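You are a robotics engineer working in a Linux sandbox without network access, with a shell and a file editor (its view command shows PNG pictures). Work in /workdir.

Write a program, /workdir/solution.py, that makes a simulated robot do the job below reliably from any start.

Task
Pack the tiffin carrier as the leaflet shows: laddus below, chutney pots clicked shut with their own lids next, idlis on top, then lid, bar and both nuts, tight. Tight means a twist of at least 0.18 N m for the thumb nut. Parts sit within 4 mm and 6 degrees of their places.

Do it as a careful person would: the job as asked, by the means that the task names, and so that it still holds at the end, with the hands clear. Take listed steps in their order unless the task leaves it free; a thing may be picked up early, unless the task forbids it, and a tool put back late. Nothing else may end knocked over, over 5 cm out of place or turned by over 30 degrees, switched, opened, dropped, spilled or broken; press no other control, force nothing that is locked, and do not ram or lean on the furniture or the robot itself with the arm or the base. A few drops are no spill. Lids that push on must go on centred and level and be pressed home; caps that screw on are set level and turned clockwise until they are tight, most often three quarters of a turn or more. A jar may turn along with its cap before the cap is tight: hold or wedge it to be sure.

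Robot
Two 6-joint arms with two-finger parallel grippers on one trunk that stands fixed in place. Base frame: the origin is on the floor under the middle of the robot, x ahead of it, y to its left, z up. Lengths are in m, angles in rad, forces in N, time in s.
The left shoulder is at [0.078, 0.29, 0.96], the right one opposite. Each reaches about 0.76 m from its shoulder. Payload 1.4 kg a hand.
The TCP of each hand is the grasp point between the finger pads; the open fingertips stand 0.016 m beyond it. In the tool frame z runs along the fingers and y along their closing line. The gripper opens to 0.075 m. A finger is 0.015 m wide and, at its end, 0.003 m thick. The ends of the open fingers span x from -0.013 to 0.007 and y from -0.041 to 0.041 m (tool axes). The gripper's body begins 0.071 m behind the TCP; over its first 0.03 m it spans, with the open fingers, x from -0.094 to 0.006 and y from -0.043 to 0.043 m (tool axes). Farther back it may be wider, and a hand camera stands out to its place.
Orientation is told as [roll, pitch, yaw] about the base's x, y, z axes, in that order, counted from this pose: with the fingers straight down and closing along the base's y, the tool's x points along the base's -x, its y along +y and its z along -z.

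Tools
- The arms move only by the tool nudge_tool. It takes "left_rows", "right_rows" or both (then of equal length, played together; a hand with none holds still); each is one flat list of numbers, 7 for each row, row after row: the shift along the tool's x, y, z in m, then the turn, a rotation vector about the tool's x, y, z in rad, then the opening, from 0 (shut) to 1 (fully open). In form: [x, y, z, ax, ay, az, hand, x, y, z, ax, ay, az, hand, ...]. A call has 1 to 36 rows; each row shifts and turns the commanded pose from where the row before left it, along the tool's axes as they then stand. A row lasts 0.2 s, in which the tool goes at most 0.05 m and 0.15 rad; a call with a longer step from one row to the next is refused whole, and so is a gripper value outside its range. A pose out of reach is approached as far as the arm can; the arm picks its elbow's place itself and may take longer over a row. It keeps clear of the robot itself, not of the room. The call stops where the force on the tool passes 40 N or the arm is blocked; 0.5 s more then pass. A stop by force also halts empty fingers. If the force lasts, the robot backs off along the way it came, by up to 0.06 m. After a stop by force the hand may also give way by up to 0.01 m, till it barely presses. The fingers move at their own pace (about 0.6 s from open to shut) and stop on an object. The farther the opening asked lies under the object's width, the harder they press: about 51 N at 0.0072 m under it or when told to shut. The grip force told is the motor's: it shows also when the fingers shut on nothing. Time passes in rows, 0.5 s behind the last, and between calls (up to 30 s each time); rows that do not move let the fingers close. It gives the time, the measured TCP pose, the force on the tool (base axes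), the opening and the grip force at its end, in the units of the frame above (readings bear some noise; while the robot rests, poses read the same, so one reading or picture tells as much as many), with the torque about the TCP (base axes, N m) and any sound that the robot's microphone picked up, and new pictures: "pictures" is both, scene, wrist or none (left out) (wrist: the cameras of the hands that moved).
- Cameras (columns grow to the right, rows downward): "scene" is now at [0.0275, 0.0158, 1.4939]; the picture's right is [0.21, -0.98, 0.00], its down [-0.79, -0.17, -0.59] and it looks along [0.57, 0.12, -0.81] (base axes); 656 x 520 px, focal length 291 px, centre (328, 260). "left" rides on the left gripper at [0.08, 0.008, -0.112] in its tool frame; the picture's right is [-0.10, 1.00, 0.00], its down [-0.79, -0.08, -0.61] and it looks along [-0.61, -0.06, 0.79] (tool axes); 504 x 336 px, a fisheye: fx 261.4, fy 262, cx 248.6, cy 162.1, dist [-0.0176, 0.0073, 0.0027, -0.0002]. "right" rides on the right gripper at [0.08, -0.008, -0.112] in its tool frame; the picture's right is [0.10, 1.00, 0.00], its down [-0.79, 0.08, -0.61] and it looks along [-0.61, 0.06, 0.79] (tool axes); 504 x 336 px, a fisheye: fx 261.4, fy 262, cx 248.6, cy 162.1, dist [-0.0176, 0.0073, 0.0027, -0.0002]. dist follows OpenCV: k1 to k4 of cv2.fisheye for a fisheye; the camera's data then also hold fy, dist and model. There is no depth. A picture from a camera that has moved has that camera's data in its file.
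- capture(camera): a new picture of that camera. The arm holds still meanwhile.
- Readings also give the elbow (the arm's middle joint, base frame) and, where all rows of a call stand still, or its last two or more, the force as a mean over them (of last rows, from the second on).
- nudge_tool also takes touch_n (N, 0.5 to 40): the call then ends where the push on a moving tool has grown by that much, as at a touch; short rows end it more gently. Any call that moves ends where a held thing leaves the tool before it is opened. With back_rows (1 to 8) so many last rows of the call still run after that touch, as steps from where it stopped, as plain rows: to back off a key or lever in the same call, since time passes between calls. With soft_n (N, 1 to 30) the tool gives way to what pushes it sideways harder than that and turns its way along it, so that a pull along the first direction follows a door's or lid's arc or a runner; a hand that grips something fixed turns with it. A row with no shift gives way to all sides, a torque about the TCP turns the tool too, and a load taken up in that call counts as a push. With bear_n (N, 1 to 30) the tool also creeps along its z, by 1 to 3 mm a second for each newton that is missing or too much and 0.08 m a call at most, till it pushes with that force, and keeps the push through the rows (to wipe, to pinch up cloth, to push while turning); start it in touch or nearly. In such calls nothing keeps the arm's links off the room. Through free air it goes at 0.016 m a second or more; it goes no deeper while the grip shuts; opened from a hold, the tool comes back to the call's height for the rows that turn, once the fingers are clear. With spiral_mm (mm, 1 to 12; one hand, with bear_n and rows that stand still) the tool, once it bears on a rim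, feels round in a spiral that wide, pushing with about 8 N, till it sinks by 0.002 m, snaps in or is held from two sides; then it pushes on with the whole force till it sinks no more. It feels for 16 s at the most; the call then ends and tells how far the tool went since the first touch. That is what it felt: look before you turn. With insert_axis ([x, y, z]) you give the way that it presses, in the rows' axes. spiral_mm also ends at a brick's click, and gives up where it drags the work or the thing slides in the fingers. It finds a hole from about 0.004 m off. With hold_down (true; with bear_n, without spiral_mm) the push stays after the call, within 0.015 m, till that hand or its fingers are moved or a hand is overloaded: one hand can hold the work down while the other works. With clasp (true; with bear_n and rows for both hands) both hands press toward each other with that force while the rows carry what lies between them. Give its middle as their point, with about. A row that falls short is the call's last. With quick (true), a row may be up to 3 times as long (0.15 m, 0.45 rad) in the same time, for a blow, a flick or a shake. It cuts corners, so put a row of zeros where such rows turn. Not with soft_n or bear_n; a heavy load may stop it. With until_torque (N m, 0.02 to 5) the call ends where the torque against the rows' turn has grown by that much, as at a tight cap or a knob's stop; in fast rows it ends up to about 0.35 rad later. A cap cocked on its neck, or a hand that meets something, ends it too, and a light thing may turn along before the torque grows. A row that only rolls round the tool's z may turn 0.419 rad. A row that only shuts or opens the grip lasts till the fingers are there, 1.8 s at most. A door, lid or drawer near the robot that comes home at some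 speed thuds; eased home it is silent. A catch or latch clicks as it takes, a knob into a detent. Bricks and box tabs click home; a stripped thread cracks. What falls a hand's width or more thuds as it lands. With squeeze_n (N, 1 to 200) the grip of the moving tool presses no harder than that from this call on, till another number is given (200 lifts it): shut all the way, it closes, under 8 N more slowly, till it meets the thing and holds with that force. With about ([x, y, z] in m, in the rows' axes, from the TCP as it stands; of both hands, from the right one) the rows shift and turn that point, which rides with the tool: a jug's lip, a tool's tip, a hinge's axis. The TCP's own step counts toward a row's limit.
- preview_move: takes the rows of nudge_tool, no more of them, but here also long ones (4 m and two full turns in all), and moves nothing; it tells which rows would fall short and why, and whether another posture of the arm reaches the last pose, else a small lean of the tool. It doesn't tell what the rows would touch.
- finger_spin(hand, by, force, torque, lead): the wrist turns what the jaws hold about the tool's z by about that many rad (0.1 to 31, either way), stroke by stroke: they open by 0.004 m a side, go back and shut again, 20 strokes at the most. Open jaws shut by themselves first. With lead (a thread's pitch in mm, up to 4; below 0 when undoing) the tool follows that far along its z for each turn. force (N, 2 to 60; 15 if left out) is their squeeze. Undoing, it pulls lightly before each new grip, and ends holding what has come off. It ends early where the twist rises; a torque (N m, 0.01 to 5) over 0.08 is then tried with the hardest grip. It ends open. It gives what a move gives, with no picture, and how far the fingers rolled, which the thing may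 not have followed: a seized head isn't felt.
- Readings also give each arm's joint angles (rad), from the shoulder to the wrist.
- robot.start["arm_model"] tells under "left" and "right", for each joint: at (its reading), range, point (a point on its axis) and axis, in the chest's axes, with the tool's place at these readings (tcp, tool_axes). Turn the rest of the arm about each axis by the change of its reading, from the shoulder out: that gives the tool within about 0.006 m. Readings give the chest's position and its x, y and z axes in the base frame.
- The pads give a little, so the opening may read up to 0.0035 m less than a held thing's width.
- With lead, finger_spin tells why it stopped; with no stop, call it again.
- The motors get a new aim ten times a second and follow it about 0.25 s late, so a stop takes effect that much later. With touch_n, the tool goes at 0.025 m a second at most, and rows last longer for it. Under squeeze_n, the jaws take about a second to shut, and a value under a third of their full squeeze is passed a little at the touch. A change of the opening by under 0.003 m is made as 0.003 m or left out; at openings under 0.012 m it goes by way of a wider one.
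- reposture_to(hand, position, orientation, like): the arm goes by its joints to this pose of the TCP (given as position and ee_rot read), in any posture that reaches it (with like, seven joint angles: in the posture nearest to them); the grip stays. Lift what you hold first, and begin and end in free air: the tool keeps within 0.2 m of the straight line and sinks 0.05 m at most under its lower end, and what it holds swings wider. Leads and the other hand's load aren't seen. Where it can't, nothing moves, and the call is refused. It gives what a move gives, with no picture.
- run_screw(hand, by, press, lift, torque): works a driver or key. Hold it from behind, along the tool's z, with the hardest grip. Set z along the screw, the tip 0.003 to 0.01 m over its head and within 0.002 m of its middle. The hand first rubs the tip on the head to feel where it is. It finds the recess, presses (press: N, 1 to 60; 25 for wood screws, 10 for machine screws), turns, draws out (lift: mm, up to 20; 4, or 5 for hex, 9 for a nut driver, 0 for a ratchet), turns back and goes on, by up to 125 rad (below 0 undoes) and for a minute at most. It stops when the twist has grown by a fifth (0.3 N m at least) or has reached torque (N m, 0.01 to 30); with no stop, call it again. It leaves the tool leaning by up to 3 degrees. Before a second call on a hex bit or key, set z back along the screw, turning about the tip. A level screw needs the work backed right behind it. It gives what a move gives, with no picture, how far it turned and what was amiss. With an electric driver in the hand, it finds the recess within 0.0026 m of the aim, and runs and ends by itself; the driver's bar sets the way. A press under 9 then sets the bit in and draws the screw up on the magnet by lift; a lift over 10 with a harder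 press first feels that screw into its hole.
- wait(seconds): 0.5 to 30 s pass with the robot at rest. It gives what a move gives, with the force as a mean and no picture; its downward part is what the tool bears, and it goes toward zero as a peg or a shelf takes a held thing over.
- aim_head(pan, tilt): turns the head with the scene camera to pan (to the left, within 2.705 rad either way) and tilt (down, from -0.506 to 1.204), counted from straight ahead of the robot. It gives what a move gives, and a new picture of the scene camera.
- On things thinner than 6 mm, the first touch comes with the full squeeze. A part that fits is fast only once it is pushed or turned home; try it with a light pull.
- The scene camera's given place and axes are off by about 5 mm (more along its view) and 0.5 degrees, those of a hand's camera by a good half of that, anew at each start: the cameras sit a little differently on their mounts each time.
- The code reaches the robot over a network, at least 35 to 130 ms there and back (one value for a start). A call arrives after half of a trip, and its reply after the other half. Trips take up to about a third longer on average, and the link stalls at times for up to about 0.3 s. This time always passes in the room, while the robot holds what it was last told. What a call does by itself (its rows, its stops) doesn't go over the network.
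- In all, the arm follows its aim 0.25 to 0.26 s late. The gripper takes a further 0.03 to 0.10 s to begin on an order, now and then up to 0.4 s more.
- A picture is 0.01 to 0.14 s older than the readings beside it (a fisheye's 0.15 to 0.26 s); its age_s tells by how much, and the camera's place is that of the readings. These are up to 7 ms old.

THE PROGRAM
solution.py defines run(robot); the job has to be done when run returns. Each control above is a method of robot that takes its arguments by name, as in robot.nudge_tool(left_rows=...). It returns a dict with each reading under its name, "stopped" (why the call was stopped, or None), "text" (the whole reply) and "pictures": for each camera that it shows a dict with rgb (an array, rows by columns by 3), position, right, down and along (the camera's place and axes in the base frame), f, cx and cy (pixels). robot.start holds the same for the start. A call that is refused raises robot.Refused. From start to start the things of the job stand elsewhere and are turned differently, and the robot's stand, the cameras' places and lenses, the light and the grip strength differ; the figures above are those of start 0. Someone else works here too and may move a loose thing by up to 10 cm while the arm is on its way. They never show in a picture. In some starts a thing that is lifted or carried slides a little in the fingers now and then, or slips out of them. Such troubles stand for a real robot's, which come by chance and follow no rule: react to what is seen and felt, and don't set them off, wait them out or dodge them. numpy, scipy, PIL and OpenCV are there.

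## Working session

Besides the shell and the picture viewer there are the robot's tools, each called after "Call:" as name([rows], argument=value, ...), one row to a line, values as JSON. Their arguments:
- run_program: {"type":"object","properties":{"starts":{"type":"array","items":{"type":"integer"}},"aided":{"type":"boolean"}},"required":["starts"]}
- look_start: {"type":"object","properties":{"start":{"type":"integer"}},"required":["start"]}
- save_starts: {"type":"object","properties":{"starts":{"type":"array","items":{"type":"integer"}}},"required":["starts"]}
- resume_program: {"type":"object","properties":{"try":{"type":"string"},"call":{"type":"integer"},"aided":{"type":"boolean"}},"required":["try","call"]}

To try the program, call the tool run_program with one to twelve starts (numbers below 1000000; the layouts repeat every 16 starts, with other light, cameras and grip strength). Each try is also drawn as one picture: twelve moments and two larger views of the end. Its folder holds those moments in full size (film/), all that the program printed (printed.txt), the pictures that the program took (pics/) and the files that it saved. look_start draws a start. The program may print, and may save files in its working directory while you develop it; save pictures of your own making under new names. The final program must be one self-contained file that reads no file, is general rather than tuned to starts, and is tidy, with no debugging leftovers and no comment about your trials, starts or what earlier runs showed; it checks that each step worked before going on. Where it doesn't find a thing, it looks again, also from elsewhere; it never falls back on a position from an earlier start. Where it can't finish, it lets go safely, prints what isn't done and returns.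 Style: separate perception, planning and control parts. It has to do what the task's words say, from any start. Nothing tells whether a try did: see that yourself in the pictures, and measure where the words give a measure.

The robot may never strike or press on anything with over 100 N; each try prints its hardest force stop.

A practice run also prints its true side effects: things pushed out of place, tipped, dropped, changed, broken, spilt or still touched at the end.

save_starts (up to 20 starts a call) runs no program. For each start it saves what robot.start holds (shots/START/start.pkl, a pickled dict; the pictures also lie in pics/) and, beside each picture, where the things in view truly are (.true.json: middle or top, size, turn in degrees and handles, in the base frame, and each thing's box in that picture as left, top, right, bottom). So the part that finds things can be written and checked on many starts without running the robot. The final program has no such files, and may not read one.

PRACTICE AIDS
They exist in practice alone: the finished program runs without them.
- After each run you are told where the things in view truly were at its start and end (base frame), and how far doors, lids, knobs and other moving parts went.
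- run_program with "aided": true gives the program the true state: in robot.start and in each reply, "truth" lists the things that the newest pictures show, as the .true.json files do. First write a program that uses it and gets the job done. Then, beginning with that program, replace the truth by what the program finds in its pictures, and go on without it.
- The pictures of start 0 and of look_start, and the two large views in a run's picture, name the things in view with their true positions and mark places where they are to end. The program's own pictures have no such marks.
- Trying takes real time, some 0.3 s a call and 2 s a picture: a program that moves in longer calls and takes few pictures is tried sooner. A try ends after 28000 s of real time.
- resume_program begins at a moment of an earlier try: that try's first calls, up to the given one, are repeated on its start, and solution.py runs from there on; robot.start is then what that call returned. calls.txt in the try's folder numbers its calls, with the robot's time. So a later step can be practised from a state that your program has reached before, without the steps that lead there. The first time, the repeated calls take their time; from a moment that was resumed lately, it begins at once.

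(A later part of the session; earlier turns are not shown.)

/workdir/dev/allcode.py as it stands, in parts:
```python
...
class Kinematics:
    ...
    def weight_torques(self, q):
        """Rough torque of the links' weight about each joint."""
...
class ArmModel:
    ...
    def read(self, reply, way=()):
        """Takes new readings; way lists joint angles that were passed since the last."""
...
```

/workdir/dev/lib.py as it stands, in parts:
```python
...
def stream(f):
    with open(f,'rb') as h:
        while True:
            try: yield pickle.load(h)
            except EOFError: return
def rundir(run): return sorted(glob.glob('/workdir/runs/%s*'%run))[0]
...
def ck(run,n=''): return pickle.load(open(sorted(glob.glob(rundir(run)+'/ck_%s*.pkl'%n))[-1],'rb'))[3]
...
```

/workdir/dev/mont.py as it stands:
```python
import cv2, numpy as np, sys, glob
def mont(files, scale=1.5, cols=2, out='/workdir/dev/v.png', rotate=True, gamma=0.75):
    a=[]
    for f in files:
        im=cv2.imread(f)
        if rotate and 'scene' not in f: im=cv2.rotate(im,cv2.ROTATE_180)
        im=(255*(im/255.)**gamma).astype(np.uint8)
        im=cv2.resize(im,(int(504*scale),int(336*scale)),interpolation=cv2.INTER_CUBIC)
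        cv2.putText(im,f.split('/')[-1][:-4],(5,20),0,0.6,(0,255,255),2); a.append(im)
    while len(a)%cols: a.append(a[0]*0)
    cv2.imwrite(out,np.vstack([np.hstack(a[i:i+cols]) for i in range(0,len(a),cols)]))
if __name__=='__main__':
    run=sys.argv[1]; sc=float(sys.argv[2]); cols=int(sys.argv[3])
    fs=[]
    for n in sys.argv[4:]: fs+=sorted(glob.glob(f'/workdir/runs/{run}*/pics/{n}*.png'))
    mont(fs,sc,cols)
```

```bash
cd /workdir && cut -c1-230 runs/008_start6/log.txt | grep -v "follow" | head -150
```

```text
[5] look s cam 0.0mm 0.00deg 
[7] look r cam 5.7mm 4.94deg tra:94(3.1,0.1) fra:75(1.3,0.1)
[9] look r cam 0.4mm 0.26deg tra:94 fra:73
[11] look r cam 3.7mm 0.23deg tra:98 lad:100(1.9,0.0) lad:81(2.3,0.0) lad:100(1.8,0.0) idl:94 idl:91 idl:88 idl:100 redC:72 greC:75 red:100 gre:94 bar:80(1.2,0.1) nut!29(0.8,0.0)
[13] look r cam 1.6mm 0.47deg tra:100 fra:80 lad:100 lad:100(1.3,0.0) lad:100 idl:78 idl:72 idl:100 idl:72 redC:57 greC:62 red:100 gre:100 bar:82(2.4,0.5) nut!22 nut!0
[15] look r cam 1.7mm 0.12deg tra:100 fra:78 lad:100 lad:100 lad:90 idl:75 idl:78 idl:69 redC:75 greC:82 red:100 gre:100 bar:91 nut:75(0.7,0.0) nut!22
[18] look r cam 1.4mm 0.32deg tra:98 lad:100 lad:78 lad:100 lad:100 idl:75 idl:75 idl:75 idl:79 redC:80 greC:85 red:98 gre:93 bar:89
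[20] look r cam 1.2mm 0.19deg tra:100 fra:65 idl:100 idl:100 idl:94 idl:66 redC:82 greC:90 red:100 gre:98 bar:74
[22] look r cam 0.7mm 0.04deg tra:100 fra:95 lad:100 lad:100 idl:68 idl:75 idl:93 redC:78 greC:80 gre:100 bar:83
[24] look r cam 0.4mm 0.11deg tra:100 fra:82 lad:100 lad:100 idl:81 idl:84 idl:91 idl:69 redC:78 greC:82 red:100 gre:100 bar:81
[26] look r cam 1.6mm 0.24deg tra:98 fra:78 lad:100 lad:100 lad:100 lad:100 idl:72 idl:66 idl:72 redC:88 greC:85 gre:100 bar:96 nut!0
[29] look r cam 0.3mm 0.21deg tra:98 lad:100 lad:100 lad:100 idl:72 idl:69 idl:72 idl:92 redC:75 greC:82 red:100 gre:95 bar:100 nut!0
[31] look r cam 0.0mm 0.00deg tra!15 lad!0 lad!0 idl!0 idl!0 idl!0 redC!0 greC!0 red!0 gre!0 bar!11 nut!0 nut!0
[33] look r cam 1.4mm 0.28deg tra:100(4.1,0.1) tra:100 fra:67(2.2,1.2) redC:88 gre:98 bar:98
[35] look r cam 0.8mm 0.19deg tra:100 fra:54(1.1,0.2) lad:60 lad:94 lad:88 idl:50 gre:100 bar:92
[38] look l cam 36.7mm 2.25deg tra:81(2.1,0.2) fra!11(1.1,0.2)
[40] look l cam 2.9mm 0.25deg tra:77 fra!12
[42] look l cam 1.2mm 0.52deg tin:70 tin:84 tin:66 lid:77
[44] look l cam 2.6mm 0.47deg tin:79 tin:85 tin:96 lid:78
[47] look l cam 1.2mm 0.21deg tra!34 fra!21 tin:94 tin:98 tin:90 lid:90
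[49] look l cam 1.5mm 0.10deg tra!20 tin:88 tin:92 tin:95 lid:70
[52] look l cam 0.8mm 0.40deg tra!19 tin:91 tin:75 tin:65(2.6,1.5) lid:61
[54] look l cam 1.2mm 0.07deg tra:61(7.1,0.1) fra!18 tin:90 tin:93 lid:86
[56] look l cam 0.8mm 0.17deg tra!16 fra!14 tin:94 tin:84 tin:73(1.7,1.1) lid:83(0.8,0.4)
[58] look l cam 0.8mm 0.09deg tra:81(1.1,0.0) fra!9 tin:86 tin:95 tin:84 lid:84
[60] look l cam 0.3mm 0.11deg tin:77 tin:99 tin:59 lid:89
[62] look l cam 0.8mm 0.09deg tra!21 tin:81 tin:81 tin:97 lid:61
[64] look l cam 0.8mm 0.11deg tra!32 tin:99 tin:92 tin:95
[66] look l cam 1.1mm 0.09deg tra:64(0.9,0.1) fra!10 tin:90 tin:93 tin:96
[68] look l cam 0.6mm 0.06deg tra!10 tin:93 tin:87 tin:90 lid:90
[70] look l cam 1.6mm 0.24deg tra:61(0.9,0.0) tin:92 tin:95 lid:100
[72] look l cam 1.1mm 0.19deg tra!17 tin:77 tin:85 tin:71(2.6,2.0) lid:65
[74] look l cam 1.1mm 0.19deg tra:53(1.4,0.1) tra:52 fra!9 lad!0 lad!0 lad!0 idl!0 idl!0 redC!0 gre!0 bar!0 nut!19 tin:78(1.1,0.1) tin:86(1.2,0.1)
[76] look l cam 0.7mm 0.23deg tra:57(8.8,0.1) tra:66 fra!9 lad!0 lad!0 idl!0 idl!0 redC!17 gre!0 bar!18 tin:97 tin:61(1.0,2.9)
[77]    tray [532.1 276.  740. ] -7.4 0.00
[77]    tray [ 547.3 -328.7  740. ] 4.3 0.00
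[77]    frame [542.3 -36.  740.6] 32.5 0.00
[77]    laddu [ 440.4 -372.7  745.4] -0.0 0.00
[77]    laddu [ 445.8 -444.3  745.8] -0.0 0.00
[77]    laddu [ 429.7 -229.3  744.9] -0.0 0.00
[77]    laddu [ 435.  -301.2  745.1] -0.0 0.00
[77]    idli [ 507.7 -295.4  744. ] 0.0 0.00
[77]    idli [ 502. -353.  744.] 0.0 0.00
[77]    idli [ 518.5 -438.9  744. ] 0.0 0.00
[77]    idli [ 502.5 -223.7  744. ] 0.0 0.00
[77]    red pot lid [ 580.3 -290.2  744. ] -0.0 0.00
[77]    green pot lid [ 585.7 -361.8  744. ] 0.0 0.00
[77]    red pot [ 591.4 -433.5  744. ] 0.0 0.00
[77]    green pot [ 574.8 -218.5  744. ] -0.0 0.00
[77]    bar [ 651.2 -271.2  744. ] 94.5 0.00
[77]    nut [ 714.3 -269.1  740. ] -0.0 0.00
[77]    nut [ 437.7 -339.8  744. ] 0.0 0.00
[77]    tin [601.5 340.2 744. ] 132.5 0.08
[77]    tin [583.  197.7 744. ] 124.4 -0.13
[77]    tin [431.8 216.2 744. ] 123.3 -0.23
[77]    lid [451.5 360.2 744. ] 130.6 0.00
[77] left [  3.6  -4.3   0.4 -27.8  20.7  -2.7] [-39.8   0.4  -0.4  -4.7 -10.3   1.2] [0.  0.6 0.3 5.9 4.4 0. ] [3.2 0.3 0.3 0.9 2.4 1.2] [ 0.2  0.4 -0.8 -1.1 -1.6 -1.3] [ 0.4 -0.6 -1.4  2.   3.9  2.7]
[77] right [ -3.9  -3.7  -0.1 -67.  -23.   -7.1] [-12.7  -1.6  -2.1   2.5 -16.1  -1.9] [0.  0.8 0.8 5.7 8.8 0. ] [2.6 0.2 0.2 0.7 2.5 0.8] [ 0.  0. -0. -0.  0.  0.] [-2.   1.5  0.1 -3.6 -1.2 -0.5]
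[77] CHECKPOINT surveyed
[79]   trim r  [ 630. -283.  831.] err [ 1.5 -0.5  0.1] 0.5deg dq [ -0.2  -0.4   2.8 -10.5   1.7  -0.2] lead [  2.  33. -25. -18. -23.   7.] w 75.1
[80]   trim r  [ 630. -283.  831.] err [2.3 0.1 1.1] 0.6deg dq [ -0.2   0.5  -1.2 -10.   -2.4  -0.2] lead [  1.  32. -23.  23. -20.   4.] w 75.1
[81]   trim r  [ 630. -283.  831.] err [-3.1  0.5 -1.8] 0.4deg dq [-0.2 -7.3 19.3 -6.1 -2.4 -0.3] lead [ -0. -35.   0.  29.  14.   2.] w 75.1
[82]   trim r  [ 630. -283.  831.] err [-2.   0.4 -0.4] 0.6deg dq [-0.2  1.6 -5.2 14.2 -2.4 -0.1] lead [ -1.  30. -17.  14.  17.   0.] w 75.1
[83]   trim r  [ 630. -283.  831.] err [-1.8 -0.1  0.3] 0.3deg dq [-0.2 -4.   4.3  5.2  0.6 -0.1] lead [ -1. -31.   4. -27.  16.  -0.] w 75.1
[84] look r cam 1.4mm 0.09deg tra:96 idl:100 idl:69 redC:78 greC:95 red:94 bar:80 nut!25
[86]   trim r  [ 645. -272.  817.] err [-0.5 -0.9  1.6] 0.3deg dq [-0.1 -6.4  6.6 -0.5  4.4  1.3] lead [  2. -29.   5. -26.  17. -18.] w 75.1
[87]   trim r  [ 645. -272.  817.] err [-0.4 -0.9  1.1] 0.3deg dq [-0.1 -2.7  0.9  1.5  4.4 -3.9] lead [ -0.  31. -10. -22. -25. -14.] w 75.1
[88]   trim r  [ 645. -272.  817.] err [1.5 0.3 1.7] 0.4deg dq [-0.1 -2.  -0.5 -5.6 -1.9 -3.2] lead [ -1.  33.  -9. -20. -24.  13.] w 75.1
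[89]   trim r  [ 645. -272.  817.] err [-0.3  0.2 -1.4] 0.1deg dq [-0.1 -3.6 12.7 -9.9 -1.9 -0.9] lead [-1. 37. -9. 22. 18. 14.] w 75.1
[90]   trim r  [ 645. -272.  817.] err [ 0.4  0.3 -1.4] 0.2deg dq [-0.1 -0.4  7.  -9.1 -1.9 -0.4] lead [ -0.  38. -16.  28.  22.   7.] w 75.1
[91] look r cam 3.3mm 0.14deg tra:97 lad:100 idl:65 idl:72 idl:69 redC:90 greC:97 gre:100 bar:67 nut!22
[94]   trim r  [ 622. -260.  833.] err [-0.6  0.6 -1.5] 0.4deg dq [ 0.2  6.4 -8.4  7.3 -3.2  0.9] lead [  2.  30. -12.   2.  25. -11.] w 75.1
[95]   trim r  [ 622. -260.  833.] err [-0.5 -0.9 -0.1] 0.3deg dq [ 0.2 -2.4  5.4 -2.2  5.9  0.9] lead [ -0. -26. -10. -20.  19.  -7.] w 75.1
[96]   trim r  [ 622. -260.  833.] err [-0.9 -0.4 -0.9] 0.3deg dq [ 0.2  1.5 -0.2  2.8  2.8  1.7] lead [ -1.  30. -15.  14. -25.  -7.] w 75.1
[97]   trim r  [ 622. -260.  833.] err [-0.4  0.8 -0.2] 0.3deg dq [ 0.2 -4.5  9.2 -5.1 -4.5 -3. ] lead [ -1. -21. -24. -14. -20. -12.] w 75.1
[98]   trim r  [ 622. -260.  833.] err [-1.2 -0.5 -0.7] 0.2deg dq [ 0.2 -5.6 13.2 -5.1  2.8  0.1] lead [ -1.  37. -37.  21.  17.  12.] w 75.1
[99] look r cam 2.3mm 0.11deg tra:100 fra:79 lad:100 idl:88 idl:69 redC:92 gre:100 bar:84 nut!13
[101]   trim r  [ 608. -265.  827.] err [ 2.4 -0.4  0.8] 0.3deg dq [ -1.5   4.8 -10.   -0.3  -0.6   1.2] lead [  2. -38.  14.  18. -22.  13.] w 75.1
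[102]   trim r  [ 608. -265.  827.] err [-1.2 -0.7 -1.1] 0.2deg dq [-1.5 -1.3  5.3 -1.3 -1.1  1.5] lead [  5. -37.   9.  13. -14.   7.] w 75.1
[103]   trim r  [ 608. -265.  827.] err [-1.2  0.8 -1.5] 0.3deg dq [ 1.3  1.3  1.4  2.2 -1.1  0.7] lead [  4.  21. -11.  14.  16. -13.] w 75.1
[104]   trim r  [ 608. -265.  827.] err [-0.7  0.7 -0.9] 0.1deg dq [ 1.3 -0.   2.5 -0.9 -0.4  0.9] lead [ -6. -35. -14. -13.  16.  -9.] w 75.1
[105]   trim r  [ 608. -265.  827.] err [-0.8  0.7 -0.8] 0.1deg dq [ 1.3 -0.   2.3 -0.4 -0.4  1. ] lead [ -7. -24. -16.  16.   9.  -6.] w 75.1
[106] look r cam 0.7mm 0.16deg tra:100 fra:76 idl:74 idl:69 redC:75 gre:100 bar:84 nut!18 tin!30
[108] look r cam 0.3mm 0.12deg tra:55 tin!28 tin!8 tin!13
[110] look r cam 0.3mm 0.13deg tra:56 fra:69(1.6,1.5) tin!12 tin!20
[112] look r cam 0.5mm 0.18deg fra:52 tin!15 tin!8 tin!16 lid!0
[115] look r cam 0.7mm 0.22deg tra:100 lad:91 lad:88 lad:100 lad:100 idl:72 idl:81 idl:53 idl:100 redC:64 gre:96 bar:100 nut!32 nut!23
[117] look r cam 0.6mm 0.11deg tra:100 fra!23 lad:100 lad:100 idl:69 idl:81 idl:75 idl:75 redC:80 greC:82 red:100 gre:100 bar:52(2.1,0.8)
[120] look r cam 1.0mm 0.07deg fra:60(2.3,1.6) tin!6 tin!0
[122] look r cam 0.7mm 0.06deg fra:52(1.0,0.3)
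[124] look r cam 1.0mm 0.06deg fra:68 tin!13
[125]    tray [532.1 276.7 740. ] -7.3 0.00
[125]    tray [ 547.3 -328.7  740. ] 4.2 0.00
[125]    frame [541.1 -34.  743.4] 32.9 0.00
[125]    laddu [ 440.3 -372.9  745.4] -0.0 0.00
[125]    laddu [ 445.8 -444.5  745.4] -0.0 0.00
[125]    laddu [ 429.6 -229.5  745.1] -0.0 0.00
[125]    laddu [ 434.9 -301.4  745.2] -0.0 0.00
[125]    idli [ 507.7 -295.7  744. ] 0.0 0.00
[125]    idli [ 502.  -353.2  744. ] 0.0 0.00
[125]    idli [ 518.4 -439.   744. ] 0.0 0.00
[125]    idli [ 502.5 -223.8  744. ] 0.0 0.00
[125]    red pot lid [ 580.5 -290.2  744. ] -0.0 0.00
[125]    green pot lid [ 585.8 -361.9  744. ] 0.0 0.00
[125]    red pot [ 591.3 -433.8  744. ] 0.0 0.00
[125]    green pot [ 575.2 -218.7  744. ] -0.0 0.00
[125]    bar [ 651.3 -269.3  744. ] 93.5 0.00
[125]    nut [ 714.7 -269.2  740. ] -0.0 0.00
[125]    nut [ 437.7 -339.9  744. ] 0.0 0.00
[125]    tin [601.4 340.8 744. ] 132.5 0.08
[125]    tin [582.9 198.3 744. ] 124.4 -0.13
[125]    tin [431.7 216.7 744. ] 123.4 -0.23
[125]    lid [451.3 360.7 744. ] 130.6 0.00
[125] left [  3.4  -5.5   0.6 -27.4  20.9  -2.8] [-39.9   0.8  -0.6  -4.9  -9.3   1.3] [0.  0.7 0.2 5.9 4.  0. ] [3.1 0.3 0.3 0.9 2.4 1.2] [ 0.  0. -0. -0. -0. -0.] [ 0.4 -0.6 -1.4  2.   3.9  2.7]
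[125] right [-10.    9.4 -11.1 -59.1 -24.1  -9. ] [-15.7  -1.1  -4.5   3.2 -22.4   1.5] [ 0.   0.7 -0.3  8.9  9.8  0. ] [2.7 0.4 0.1 0.5 2.1 1. ] [0.5 0.5 0.6 0.  0.8 0.4] [-2.1  2.1 -0.  -2.4 -0.6 -0. ]
```

```bash
cd /workdir && cat dev/base2.py; sed -n 1,200p runs/008_start6/log.txt | grep -n "follow" | cut -c1-200 | sed -n 1,70p; ls runs/008_start6/pics
```

```text
from base1 import *
D0 = np.array([0.007, 0.020, 0.017, 0.022, 0.016, 0.018])
class Ctl2(Ctl):
    def qm(s, h):
        q = s.q(h); p, R = s.pose(h); pp, RR, P, A = s.k[h].chain(q)
        J = np.vstack([np.cross(A, pp - P).T / 1e-4, A.T / 4e-4, np.eye(6) / 6e-4])
        e = np.r_[(p - pp) / 1e-4, Rot.from_matrix(R @ RR.T).as_rotvec() / 4e-4, np.zeros(6)]
        return q + np.linalg.lstsq(J, e, rcond=None)[0]
    def show(s, h): pass
    def play(s, h, Q, **kw):
        k = s.k[h]; P = []; q0 = s.qc[h]; p0, Ra = s.cmd[h]
        for q in Q:
            p, R = k.fk(q); n = int(max(np.linalg.norm(p - p0) / 0.047, Rot.from_matrix(Ra.T @ R).magnitude() / 0.14)) + 1
            P += [k.fk(q0 + (q - q0) * i / n) for i in range(1, n + 1)]
            q0, p0, Ra = q, p, R
        while len(P) > 36:
            s.send(h, P[:30], s.grip[h]); P = P[30:]
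        return s.send(h, P, s.grip[h], **kw)
    def move(s, h, p, R, g=None, step=0.03, comp=0.8, still=3, **kw):
        if g is not None: s.grip[h] = g
        k = s.k[h]; q = s.qm(h); p0, Ra = k.fk(q); p = np.array(p, float)
        rv = Rot.from_matrix(Ra.T @ R).as_rotvec()
        n = max(2, int(np.ceil(max(np.linalg.norm(p - p0) / step, np.linalg.norm(rv) / 0.11))))
        ts = list(np.arange(1, n) / n) + [1 - 0.4 / n, 1 - 0.12 / n, 1]
        Q = []; lead = s.qc[h] - q
        for t in ts:
            q1, e = k.ik(p0 + (p - p0) * t, Ra @ Rot.from_rotvec(rv * t).as_matrix(), q)
            if e > 1e-4: print('UNREACHABLE', h, p, t, q1); return None
            lead = np.clip(lead + (q1 - q) * 8, -D0 * comp, D0 * comp)
            q = q1; Q.append(np.clip(q + lead, k.rng[:, 0] + 0.002, k.rng[:, 1] - 0.002))
        s.qt = q
        r = s.play(h, Q + [Q[-1]] * still, **kw)
        s.rep(h, 'move'); return r
    def rep(s, h, tag):
        q = s.qm(h); p, R = s.k[h].fk(s.qt); pm, Rm = s.pose(h)
        print(len(LOG) - 1, h[0], tag, np.round((pm - p) * 1000, 1), 'err', np.round((q - s.qt) * 1000).astype(int), 'lead', np.round((s.qc[h] - q) * 1000).astype(int))
    def settle(s, h, n=4, tol=np.array([1, 1, 1, 2, 2, 3]) * 1e-3):
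        for it in range(n):
            q = s.qm(h); e = s.qt - q; lead = s.qc[h] - q
            if (np.abs(e) < tol).all(): break
            sg = np.sign(e)
            new = np.where(np.abs(e) < tol, lead * 0.5, e + sg * np.maximum(lead * sg, D0 * 0.75))
            qc = q + new
            s.play(h, [(qc + s.qc[h]) / 2, qc, qc, qc])
            s.rep(h, '  set')
1:[2]   follow l 24 [140. 480. 990.] err [-1.5 -0.1 -0.2] 0.9deg dq [ 3.1  5.8 -2.   5.9 11.9  0.9] lead [-10.   8. -17. -23.   3. -14.] w 75.1
2:[4]   follow r 13 [ 210. -300. 1000.] err [ 0.6 -0.6 -1.3] 0.2deg dq [-2.9  4.7  2.5 -4.   0.6 -1.6] lead [ 10. -15.  17. -13. -17.  15.] w 75.1
4:[6]   follow r 16 [ 478. -310.  872.] err [-3.   0.2 -0.6] 0.9deg dq [-1.2  2.  -1.8 14.1 -3.2  2.6] lead [  6.  24. -18. -28.  22.  12.] w 75.1
6:[8]   follow r 6 [ 456. -320.  901.] err [-0.9 -0.3 -2.3] 0.5deg dq [ 1.6  3.4  3.6 -1.4  5.7 -0.7] lead [ -8. -32.  13.  16. -21.  12.] w 75.1
8:[10]   follow r 18 [ 503. -249.  932.] err [-0.1  1.   0.2] 0.3deg dq [ 2.2  0.3 -1.3  0.6 -0.2 -2.3] lead [  7.  24. -16.  14.  21.  13.] w 75.1
10:[12]   follow r 32 [ 481. -409.  934.] err [ 0.8 -0.5  0.6] 0.3deg dq [-0.8 -0.7 -1.  -2.6 -0.2 -1. ] lead [ -7.  23. -14.  15. -20. -13.] w 75.1
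12:[14]   follow r 12 [ 397. -365.  901.] err [ 1.2 -0.3  1.6] 0.5deg dq [-1.6 -2.2 -1.2 -4.3 -2.2  2.4] lead [  8. -20.  15. -22.  22. -15.] w 75.1
14:[17]   follow r 42 [ 428. -240.  922.] err [-0.   0.1  0.1] 0.1deg dq [-0.3  0.6 -2.   2.7 -1.2 -0.2] lead [  8. -22.  16. -25.  22.  12.] w 75.1
16:[19]   follow r 26 [ 527. -318.  882.] err [-1.7  0.  -1.1] 0.4deg dq [ 1.3 -0.5  4.2  2.3  3.7  0.5] lead [ -9.  23. -13. -25. -22. -14.] w 75.1
18:[21]   follow r 21 [ 481. -349.  888.] err [-0.1  0.2 -1.4] 0.1deg dq [ 0.5  3.1  1.9 -4.  -0.1  1.1] lead [ -7. -28.  13. -21. -21. -15.] w 75.1
20:[23]   follow r 24 [ 477. -318.  898.] err [-0.2  0.3 -0. ] 0.2deg dq [ 0.9 -0.6  0.9 -0.2 -0.1 -2.2] lead [ -8. -32.  12. -19. -20.  14.] w 75.1
22:[25]   follow r 27 [ 471. -395.  869.] err [0.1 0.3 0. ] 0.1deg dq [ 1.8  0.  -0.6  0.8  2.8  0.4] lead [ -9.  16.  11.  16. -22. -14.] w 75.1
24:[28]   follow r 42 [ 425. -286.  922.] err [0.2 0.7 1. ] 0.2deg dq [ 4.  -2.1 -2.2  2.7  4.8  1.9] lead [  3. -19.  14. -22.  16.  11.] w 75.1
26:[30]   follow r 14 [ 538. -329.  865.] err [ 7.1 -0.6 10.7] 1.9deg dq [ -0.    4.1 -51.6  13.5  -2.7   0.5] lead [  3.  23.  37.   1.  18. -15.] w 75.1
28:[32]   follow r 20 [447. -97. 954.] err [ 0.1 -0.8 -1.6] 0.5deg dq [-2.3  4.9 -2.   2.9 -0.8  2.9] lead [  5. -33.  16. -24. -20. -17.] w 75.1
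30:[34]   follow r 25 [480.  10. 914.] err [-0.2  0.2  1.1] 0.5deg dq [ -1.3 -11.8  18.3 -15.7  -5.5  -4.1] lead [  6.  31. -21.  21.  23.  14.] w 75.1
32:[36]   follow r 20 [ 210. -300. 1000.] err [1.4 1.  1.3] 0.2deg dq [ 3.2  5.4 -9.4  3.5 -2.4  0.6] lead [-11. -20.  21.  11.  24. -16.] w 75.1
33:[37]   follow l 20 [463. 287. 892.] err [0.2 0.9 0.3] 0.6deg dq [ 0.6 -2.3  1.9 -2.9  8.4  6.5] lead [  6.  20. -19. -20. -24. -20.] w 75.1
35:[39]   follow l 7 [457. 273. 889.] err [-0.6  0.  -0. ] 0.3deg dq [-1.9 -0.5  0.5  1.9 -4.8  0.7] lead [  7.  21. -18. -22.  19. -20.] w 75.1
37:[41]   follow l 22 [463. 206. 861.] err [-0.8  0.7  1. ] 0.5deg dq [ -3.2  -4.6   1.    2.6  -6.7 -10.6] lead [ 10.  24. -18.  17.  25.  22.] w 75.1
39:[43]   follow l 9 [398. 246. 916.] err [-1.4  0.  -4.1] 0.8deg dq [-3.8  9.1  3.2 -0.8 -9.  -3.9] lead [ -4. -26.  17.  18. -12. -14.] w 75.1
41:[46]   follow l 37 [402. 328. 923.] err [-0.  -0.3  2.1] 0.6deg dq [ 5.6 -5.6  1.  -1.1 11.   2.4] lead [-10. -18.  15. -21. -22. -16.] w 75.1
43:[48]   follow l 11 [515. 270. 882.] err [ 0.1 -0.4 -0.7] 0.3deg dq [ 1.1  4.6 -5.5  2.   1.4  6.9] lead [  7.  26. -12.  12.  20.  14.] w 75.1
45:[51]   follow l 38 [526. 234. 889.] err [0.1 0.5 0.2] 0.2deg dq [ -0.6   6.7 -13.8   8.8   1.   -3.3] lead [ 7. 19.  2.  3. 18. 17.] w 75.1
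47:[53]   follow l 18 [519. 265. 895.] err [-0.1  0.1 -1.8] 0.5deg dq [-2.4  7.2 -6.4  5.7 -5.9  2.1] lead [ -7. -41.  26. -28. -16. -17.] w 75.1
49:[55]   follow l 28 [506. 377. 904.] err [-0.8 -0.2 -0.5] 0.3deg dq [ 1.7 -3.5  7.9 -6.   4.9 -1.7] lead [ -8. -32.  17.  12. -21. -14.] w 75.1
51:[57]   follow l 22 [449. 275. 909.] err [ 2.  -0.1 -0.6] 0.3deg dq [-1.8  4.3 -3.4 -5.5 -4.6 -1.4] lead [  8. -36.  20. -20.  21.  18.] w 75.1
53:[59]   follow l 25 [470. 254. 863.] err [-1.3 -0.2 -0.1] 0.1deg dq [ 0.1 -3.9  6.3 -2.3 -1.1  0.9] lead [  8. -28.  12. -18.  21.  16.] w 75.1
55:[61]   follow l 11 [535. 283. 887.] err [-0.3  0.3  1.7] 0.2deg dq [ -0.6   3.5 -13.3  12.8  -0.    0.4] lead [ -7.  15.   9.  -1. -18. -15.] w 75.1
57:[63]   follow l 34 [519. 255. 871.] err [-0.   0.1  1.4] 0.4deg dq [ -0.5 -14.3  21.6 -13.3  -2.   -5.5] lead [  8.  29. -14.  13.  23.  -8.] w 75.1
59:[65]   follow l 16 [534. 279. 882.] err [-0.5  0.3 -1.6] 0.5deg dq [ -0.3   8.4 -10.5  11.4   0.8  -0.7] lead [ -7. -40.  21. -26.  21.  19.] w 75.1
61:[67]   follow l 17 [492. 343. 897.] err [ 0.3  0.1 -0.7] 0.5deg dq [-1.4  4.3 -5.4  4.1 -2.9  6.4] lead [ -5. -36.  26. -29. -15. -14.] w 75.1
63:[69]   follow l 27 [558. 321. 881.] err [ 0.8 -0.9 -2. ] 0.6deg dq [  3.4  25.9 -44.7  26.2   3.6  -6.5] lead [ -8.  -1.  43. -55. -18.  23.] w 75.1
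65:[71]   follow l 17 [567. 196. 900.] err [-1.5  0.6  0.6] 0.5deg dq [-1.9 -1.7 -0.9  8.3 -4.7  3.7] lead [ 9. 14. 11. -3. 25. 18.] w 75.1
67:[73]   follow l 26 [420.  24. 970.] err [1.3 0.4 0.7] 0.8deg dq [ -0.8 -10.8  18.2 -20.6   3.9  -0.5] lead [  9. -29.   9.  20. -20. -13.] w 75.1
69:[75]   follow l 13 [490.  62. 939.] err [-2.1  0.6  1.3] 0.3deg dq [ 0.2 -3.7  0.9  9.3 -0.4 -2.3] lead [ -7.  18.   9.  -2. -19.  20.] w 75.1
71:[77]   follow l 25 [140. 480. 990.] err [-0.6 -1.9 -4.9] 0.2deg dq [  2.9  -9.1  27.7 -20.5   0.9   1.2] lead [-10.   8. -19.  19.  22. -14.] w 75.1
97:[78]   follow r 21 [ 630. -283.  831.] err [-3.4 -1.3 -3.2] 0.9deg dq [-0.3 -1.3  8.8  5.6  8.2 -0.3] lead [  5.  32. -22. -28.  14.  13.] w 75.1
104:[85]   follow r 11 [ 645. -272.  817.] err [4.9 1.3 8.3] 1.2deg dq [ -0.3   2.2 -31.1   9.1  -6.1   2.8] lead [ 5. 29. 11. 10. 21. 10.] w 75.1
111:[93]   follow r 37 [ 622. -260.  833.] err [-1.4  0.8 -0.7] 0.4deg dq [ 0.2 -3.8  8.2 -0.6 -4.8  0.8] lead [  5.  36. -20.  18.  22. -16.] w 75.1
118:[100]   follow r 8 [ 608. -265.  827.] err [ 2.5 -0.9 -3.4] 0.2deg dq [ -1.5  15.1 -13.2  -2.1   1.9  -2.4] lead [-10. -34.   4. -15. -23.  14.] w 75.1
125:[107]   follow r 16 [515. -38. 970.] err [ 0.6  0.7 -3.5] 0.2deg dq [ 0.7  5.5  3.4 -6.5  0.5  1.1] lead [  2. -39.   5.  22. -22.  12.] w 75.1
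127:[109]   follow r 16 [517. -65. 978.] err [-1.5  1.5 -0.1] 0.4deg dq [ 4.6  3.9 -8.1  9.1  2.9  0.8] lead [-12.  13.  -3.  11. -25. -13.] w 75.1
129:[111]   follow r 11 [508. -20. 937.] err [ 0.7  1.5 10.3] 1.1deg dq [ -0.6 -14.9  -9.8   5.3  -6.2  -1.6] lead [-11.  31.   6. -20.  21. -11.] w 75.1
131:[114]   follow r 40 [515. -54. 985.] err [ -5.   -2.3 -10.4] 1.7deg dq [ 0.5  2.2 24.1  4.2  2.5  1. ] lead [  1.  25. -19.   7.  17.  11.] w 75.1
133:[116]   follow r 9 [557. -52. 941.] err [-0.4  0.5  8. ] 0.6deg dq [  2.5  -8.3 -13.3  11.1   5.    2.9] lead [-13. -15.  19. -30.  11. -14.] w 75.1
135:[119]   follow r 35 [516. -14. 804.] err [-1.2 -2.4 -2.7] 0.4deg dq [-2.1 -0.9 11.2 -4.2  0.6  3.5] lead [-11.  30. -16. -24. -26. -16.] w 75.1
137:[121]   follow r 12 [504. -30. 842.] err [-0.2 -0.9 -3.5] 0.5deg dq [-2.9  7.4 -2.3  1.3 -5.8  1. ] lead [ -8. -45.  16. -24. -20. -17.] w 75.1
139:[123]   follow r 9 [487. -31. 832.] err [ 0.4  0.4 -1. ] 0.4deg dq [-2.   0.9  1.  -4.3 -7.3 -0.2] lead [  4. -41.  14. -20.  21.   9.] w 75.1
141:[125]   follow r 23 [ 210. -300. 1000.] err [1.7 0.9 1.2] 1.0deg dq [ 7.8 -8.5 -1.4 -7.7  3.4  4. ] lead [-16. -13.  15.  17. -22. -20.] w 75.1
000_left.json
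000_left.png
000_right.json
000_right.png
000_scene.json
000_scene.png
006_scene.json
006_scene.png
009_right.json
009_right.png
011_right.json
011_right.png
014_right.json
014_right.png
017_right.json
017_right.png
019_right.json
019_right.png
023_right.json
023_right.png
026_right.json
026_right.png
029_right.json
029_right.png
032_right.json
032_right.png
035_right.json
035_right.png
039_right.json
039_right.png
042_right.json
042_right.png
045_right.json
045_right.png
048_right.json
048_right.png
052_left.json
052_left.png
054_left.json
054_left.png
057_left.json
057_left.png
059_left.json
059_left.png
063_left.json
063_left.png
065_left.json
065_left.png
069_left.json
069_left.png
071_left.json
071_left.png
074_left.json
074_left.png
076_left.json
076_left.png
079_left.json
079_left.png
081_left.json
081_left.png
084_left.json
084_left.png
086_left.json
086_left.png
088_left.json
088_left.png
091_left.json
091_left.png
093_left.json
093_left.png
096_left.json
096_left.png
098_left.json
098_left.png
107_right.json
107_right.png
115_right.json
115_right.png
124_right.json
124_right.png
132_right.json
132_right.png
134_right.json
134_right.png
136_right.json
136_right.png
138_right.json
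138_right.png
142_right.json
142_right.png
144_right.json
144_right.png
147_right.json
147_right.png
150_right.json
150_right.png
152_right.json
152_right.png
```

```bash
cd /workdir && cat > /tmp/m1.py <<'EOF'
exec(open('/workdir/dev/lib.py').read())
np.set_printoptions(precision=0)
job=ck('008')
rows=[]
for n,name,h,q0,aim0,q,aim,e,st,side in stream(rundir('008')+'/moves.pkl'):
    k=job.world.arms[h].kin
    bend=lambda q:q[2]*k.sign[2]+k.zero[2]+np.pi/2
    rows.append((bend(q),bend(aim),n,name,h[0],(aim-q)*1e3,e*1e3,side,k.weight_torques(q)))
for r in sorted(rows,key=lambda r:r[0]):
    if r[3]=='follow': print('%.2f %.2f'%r[:2],r[2],r[4],'lead',r[5],'err',r[6],'side',r[7],'tq',r[8][1:5].round(1).tolist())
print(k.sign,k.zero,k.links,k.limits.round(2).tolist())
EOF
python3 /tmp/m1.py
```

```text
0.32 0.36 30 r lead [  3.  23.  37.   1.  18. -15.] err [ -0.   4. -52.  14.  -3.   0.] side [ 1.  1. -1.  1.  1. -1.] tq [13.3, 5.6, 0.0, 0.1]
0.32 0.37 69 l lead [ -8.  -1.  43. -55. -18.  23.] err [  3.  26. -45.  26.   4.  -6.] side [-1.  1. -1.  1. -1.  1.] tq [13.8, 5.9, 0.4, 0.3]
0.35 0.36 75 l lead [ -7.  18.   9.  -2. -19.  20.] err [ 0. -4.  1.  9. -0. -2.] side [-1.  1. -1.  1. -1.  1.] tq [13.2, 5.9, 0.5, 0.3]
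0.36 0.36 51 l lead [ 7. 19.  2.  3. 18. 17.] err [ -1.   7. -14.   9.   1.  -3.] side [ 1.  1. -1.  1.  1.  1.] tq [13.1, 5.5, 0.0, -0.1]
0.37 0.38 85 r lead [ 5. 29. 11. 10. 21. 10.] err [ -0.   2. -31.   9.  -6.   3.] side [ 1.  1. -1.  1.  1.  1.] tq [14.2, 6.1, 0.6, -0.2]
0.39 0.38 63 l lead [  8.  29. -14.  13.  23.  -8.] err [ -1. -14.  22. -13.  -2.  -5.] side [ 1.  1. -1.  1.  1. -1.] tq [13.3, 5.6, 0.1, -0.1]
0.43 0.45 116 r lead [-13. -15.  19. -29.  11. -14.] err [  2.  -8. -13.  11.   5.   3.] side [-1. -1.  1. -1.  1. -1.] tq [13.0, 6.1, 0.7, -0.1]
0.43 0.44 71 l lead [ 9. 14. 11. -3. 25. 19.] err [-2. -2. -1.  8. -5.  4.] side [ 1.  1. -1.  1.  1.  1.] tq [13.3, 5.9, 0.4, -0.2]
0.44 0.42 93 r lead [  5.  36. -20.  18.  22. -16.] err [ 0. -4.  8. -1. -5.  1.] side [ 1.  1. -1.  1.  1. -1.] tq [13.9, 6.0, 0.5, -0.1]
0.52 0.53 61 l lead [ -7.  15.   9.  -1. -19. -15.] err [ -1.   3. -13.  13.  -0.   0.] side [-1.  1. -1.  1. -1. -1.] tq [12.9, 5.7, 0.1, 0.1]
0.57 0.55 48 l lead [  7.  26. -13.  12.  20.  14.] err [ 1.  5. -5.  2.  1.  7.] side [ 1.  1. -1.  1.  1.  1.] tq [12.8, 5.6, 0.0, -0.1]
0.62 0.62 107 r lead [  2. -39.   5.  22. -22.  12.] err [ 1.  6.  3. -7.  1.  1.] side [ 1. -1.  1. -0. -1.  1.] tq [12.3, 6.2, 0.8, 0.0]
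0.63 0.62 109 r lead [-12.  13.  -3.  11. -25. -13.] err [ 5.  4. -8.  9.  3.  1.] side [-1.  1. -1.  1. -1. -1.] tq [11.8, 5.9, 0.5, 0.2]
0.69 0.71 121 r lead [ -8. -45.  16. -24. -20. -17.] err [-3.  7. -2.  1. -6.  1.] side [-1. -1.  1. -1. -1. -1.] tq [13.1, 5.8, 0.3, -0.2]
0.70 0.68 34 r lead [  6.  31. -21.  21.  23.  14.] err [ -1. -12.  18. -16.  -5.  -4.] side [ 1. -1.  1. -1.  1.  1.] tq [12.3, 5.9, 0.3, -0.2]
0.80 0.78 119 r lead [-11.  30. -16. -24. -26. -17.] err [-2. -1. 11. -4.  1.  3.] side [-1.  1.  1. -1. -1. -1.] tq [13.4, 5.9, 0.5, -0.2]
0.80 0.78 78 r lead [  5.  32. -22. -28.  15.  13.] err [-0. -1.  9.  6.  8. -0.] side [ 1.  1. -1. -1.  1.  1.] tq [13.5, 6.2, 0.7, 0.1]
0.82 0.80 10 r lead [  7.  24. -16.  14.  21.  13.] err [ 2.  0. -1.  1. -0. -2.] side [ 1.  1. -1.  1.  1.  1.] tq [11.2, 5.6, 0.0, -0.1]
0.82 0.81 12 r lead [ -7.  23. -14.  15. -20. -13.] err [-1. -1. -1. -3. -0. -1.] side [-1.  1. -1.  1. -1. -1.] tq [11.1, 5.5, -0.0, 0.1]
0.89 0.90 73 l lead [  9. -29.   9.  20. -20. -13.] err [ -1. -11.  18. -21.   4.  -1.] side [ 1. -1.  1. -1. -1. -1.] tq [11.1, 6.3, 0.7, -0.0]
0.96 0.98 65 l lead [ -7. -40.  21. -26.  21.  19.] err [ -0.   8. -10.  11.   1.  -1.] side [-1. -1.  1. -1.  1.  1.] tq [12.2, 6.2, 0.7, 0.0]
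0.98 0.96 114 r lead [  1.  25. -19.   7.  17.  11.] err [ 1.  2. 24.  4.  3.  1.] side [1. 1. 1. 1. 1. 1.] tq [11.0, 6.3, 0.8, 0.0]
1.02 1.04 53 l lead [ -7. -41.  26. -28. -16. -17.] err [-2.  7. -6.  6. -6.  2.] side [-1. -1.  1. -1. -1. -1.] tq [11.8, 6.2, 0.7, 0.0]
1.07 1.08 100 r lead [-10. -34.   4. -15. -23.  14.] err [ -1.  15. -13.  -2.   2.  -2.] side [-1. -1.  1. -1. -1.  1.] tq [12.6, 6.0, 0.8, -0.0]
1.09 1.10 32 r lead [  5. -33.  16. -24. -20. -17.] err [-2.  5. -2.  3. -1.  3.] side [ 1. -1.  1. -1. -1. -1.] tq [10.3, 6.1, 0.5, 0.1]
1.09 1.10 111 r lead [-11.  31.   6. -20.  21. -11.] err [ -1. -15. -10.   5.  -6.  -2.] side [-1.  1. -1. -1.  1. -1.] tq [11.4, 6.4, 0.9, -0.1]
1.10 1.08 19 r lead [ -9.  23. -13. -25. -22. -14.] err [ 1. -1.  4.  2.  4.  1.] side [-1.  1.  1. -1. -1. -1.] tq [11.4, 6.0, 0.5, -0.0]
1.19 1.20 123 r lead [  4. -41.  14. -19.  21.   9.] err [-2.  1.  1. -4. -7. -0.] side [ 1. -1.  1. -1.  1.  1.] tq [11.9, 5.7, 0.6, -0.2]
1.22 1.24 23 r lead [ -8. -32.  12. -19. -20.  14.] err [ 1. -1.  1. -0. -0. -2.] side [-1. -1.  1. -1. -1.  1.] tq [10.3, 5.8, 0.4, 0.0]
1.31 1.33 57 l lead [  8. -36.  20. -20.  21.  18.] err [-2.  4. -3. -6. -5. -1.] side [ 1. -1.  1. -1.  1.  1.] tq [9.9, 6.0, 0.6, -0.0]
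1.32 1.31 39 l lead [  7.  21. -18. -22.  19. -19.] err [-2. -1.  0.  2. -5.  1.] side [ 1.  1. -1. -1.  1. -1.] tq [10.1, 5.9, 0.6, 0.0]
1.33 1.31 6 r lead [  6.  24. -18. -28.  21.  12.] err [-1.  2. -2. 14. -3.  3.] side [ 0.  1. -1. -1. -1.  1.] tq [10.1, 5.8, 0.4, -0.0]
1.37 1.38 8 r lead [ -8. -32.  13.  16. -21.  12.] err [ 2.  3.  4. -1.  6. -1.] side [-1. -1.  1.  1. -1.  1.] tq [9.5, 5.8, 0.4, -0.0]
1.40 1.39 37 l lead [  6.  20. -19. -20. -24. -20.] err [ 1. -2.  2. -3.  8.  6.] side [ 1.  1. -1. -1. -1. -1.] tq [9.5, 5.9, 0.5, 0.1]
1.42 1.44 55 l lead [ -8. -32.  17.  12. -21. -14.] err [ 2. -3.  8. -6.  5. -2.] side [-1. -1.  1. -1. -1. -1.] tq [9.9, 6.0, 0.7, 0.2]
1.56 1.54 41 l lead [ 10.  24. -18.  17.  25.  22.] err [ -3.  -5.   1.   3.  -7. -11.] side [ 1.  1. -1.  1.  1.  1.] tq [9.5, 5.6, 0.6, -0.3]
1.57 1.60 67 l lead [ -5. -36.  26. -29. -15. -14.] err [-1.  4. -5.  4. -3.  6.] side [-1. -1.  1. -1. -1. -1.] tq [9.4, 6.1, 0.9, 0.1]
1.62 1.60 77 l lead [-10.   8. -19.  19.  22. -14.] err [  3.  -9.  28. -21.   1.   1.] side [-1.  1.  1. -1.  1. -1.] tq [5.0, 5.5, -0.1, 0.0]
1.66 1.64 2 l lead [-10.   8. -17. -23.   3. -14.] err [ 3.  6. -2.  6. 12.  1.] side [-1.  1. -1. -1.  1. -1.] tq [4.5, 5.5, -0.0, -0.0]
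1.70 1.72 36 r lead [-11. -20.  21.  11.  24. -16.] err [ 3.  5. -9.  3. -2.  1.] side [-1. -1.  1.  1.  1. -1.] tq [3.5, 5.4, -0.2, -0.0]
1.70 1.72 125 r lead [-15. -13.  15.  17. -22. -20.] err [ 8. -8. -1. -8.  3.  4.] side [-1. -1.  1.  1. -1. -1.] tq [3.4, 5.4, -0.2, -0.0]
1.71 1.72 25 r lead [ -9.  16.  11.  16. -22. -14.] err [ 2.  0. -1.  1.  3.  0.] side [-1.  1.  1.  1. -1. -1.] tq [8.4, 5.4, 0.5, 0.2]
1.76 1.77 4 r lead [ 10. -15.  17. -13. -17.  15.] err [-3.  5.  3. -4.  1. -2.] side [ 1. -1.  1. -1. -0.  1.] tq [3.0, 5.5, -0.0, -0.0]
1.82 1.84 59 l lead [  8. -28.  13. -18.  21.  16.] err [ 0. -4.  6. -2. -1.  1.] side [ 1. -1.  1. -1.  1.  1.] tq [8.5, 5.5, 0.9, -0.0]
1.88 1.89 21 r lead [ -7. -28.  13. -21. -21. -15.] err [ 0.  3.  2. -4. -0.  1.] side [-1. -1.  1. -1. -1. -1.] tq [7.8, 5.7, 0.9, -0.1]
1.91 1.93 17 r lead [  8. -22.  16. -25.  22.  12.] err [-0.  1. -2.  3. -1. -0.] side [ 1. -1.  1.  1.  1.  1.] tq [6.2, 5.9, 0.7, -0.2]
1.94 1.96 43 l lead [ -4. -26.  17.  18. -12. -14.] err [-4.  9.  3. -1. -9. -4.] side [-1. -1.  1.  1. -1. -1.] tq [6.4, 6.0, 0.9, 0.0]
1.98 1.99 46 l lead [-10. -19.  15. -21. -22. -16.] err [ 6. -6.  1. -1. 11.  2.] side [-1. -1.  1. -1. -1. -1.] tq [6.0, 6.1, 0.9, 0.0]
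2.00 2.01 28 r lead [  3. -19.  14. -22.  16.  11.] err [ 4. -2. -2.  3.  5.  2.] side [ 1. -1.  1. -1.  1.  1.] tq [5.9, 6.0, 0.9, 0.0]
2.16 2.17 14 r lead [  8. -20.  15. -22.  22. -15.] err [-2. -2. -1. -4. -2.  2.] side [ 1. -1.  1. -1.  1. -1.] tq [5.1, 5.8, 0.9, -0.0]
[ 1.  1.  1.  1. -1. -1.] [-0.  0. -2. -1.  2.  0.] [np.float64(0.01994492416631362), np.float64(0.26399759468601225), np.float64(0.2522012886565015), np.float64(0.07401332177062528)] [[-2.58, 3.02], [-1.54, 2.06], [0.03, 3.05], [-1.54, 1.54], [0.03, 3.11], [-2.06, 2.06]]
```

```bash
cd /workdir && python3 dev/mont.py 008 1.0 3 039 042 052 054 057 014 017 019 107 && sed -n 28,45p runs/008_start6/calls.txt | cut -c1-200
```

```text
28 84.0 s nudge_tool
29 84.0 s capture
30 88.0 s nudge_tool
31 88.0 s capture
32 93.2 s nudge_tool
33 93.3 s capture
34 99.6 s nudge_tool
35 99.6 s capture
36 104.8 s nudge_tool
37 109.9 s nudge_tool
38 109.9 s capture
39 112.5 s nudge_tool
40 112.6 s capture
41 119.2 s nudge_tool
42 119.3 s capture
43 122.3 s nudge_tool
44 122.4 s capture
45 130.3 s nudge_tool
```

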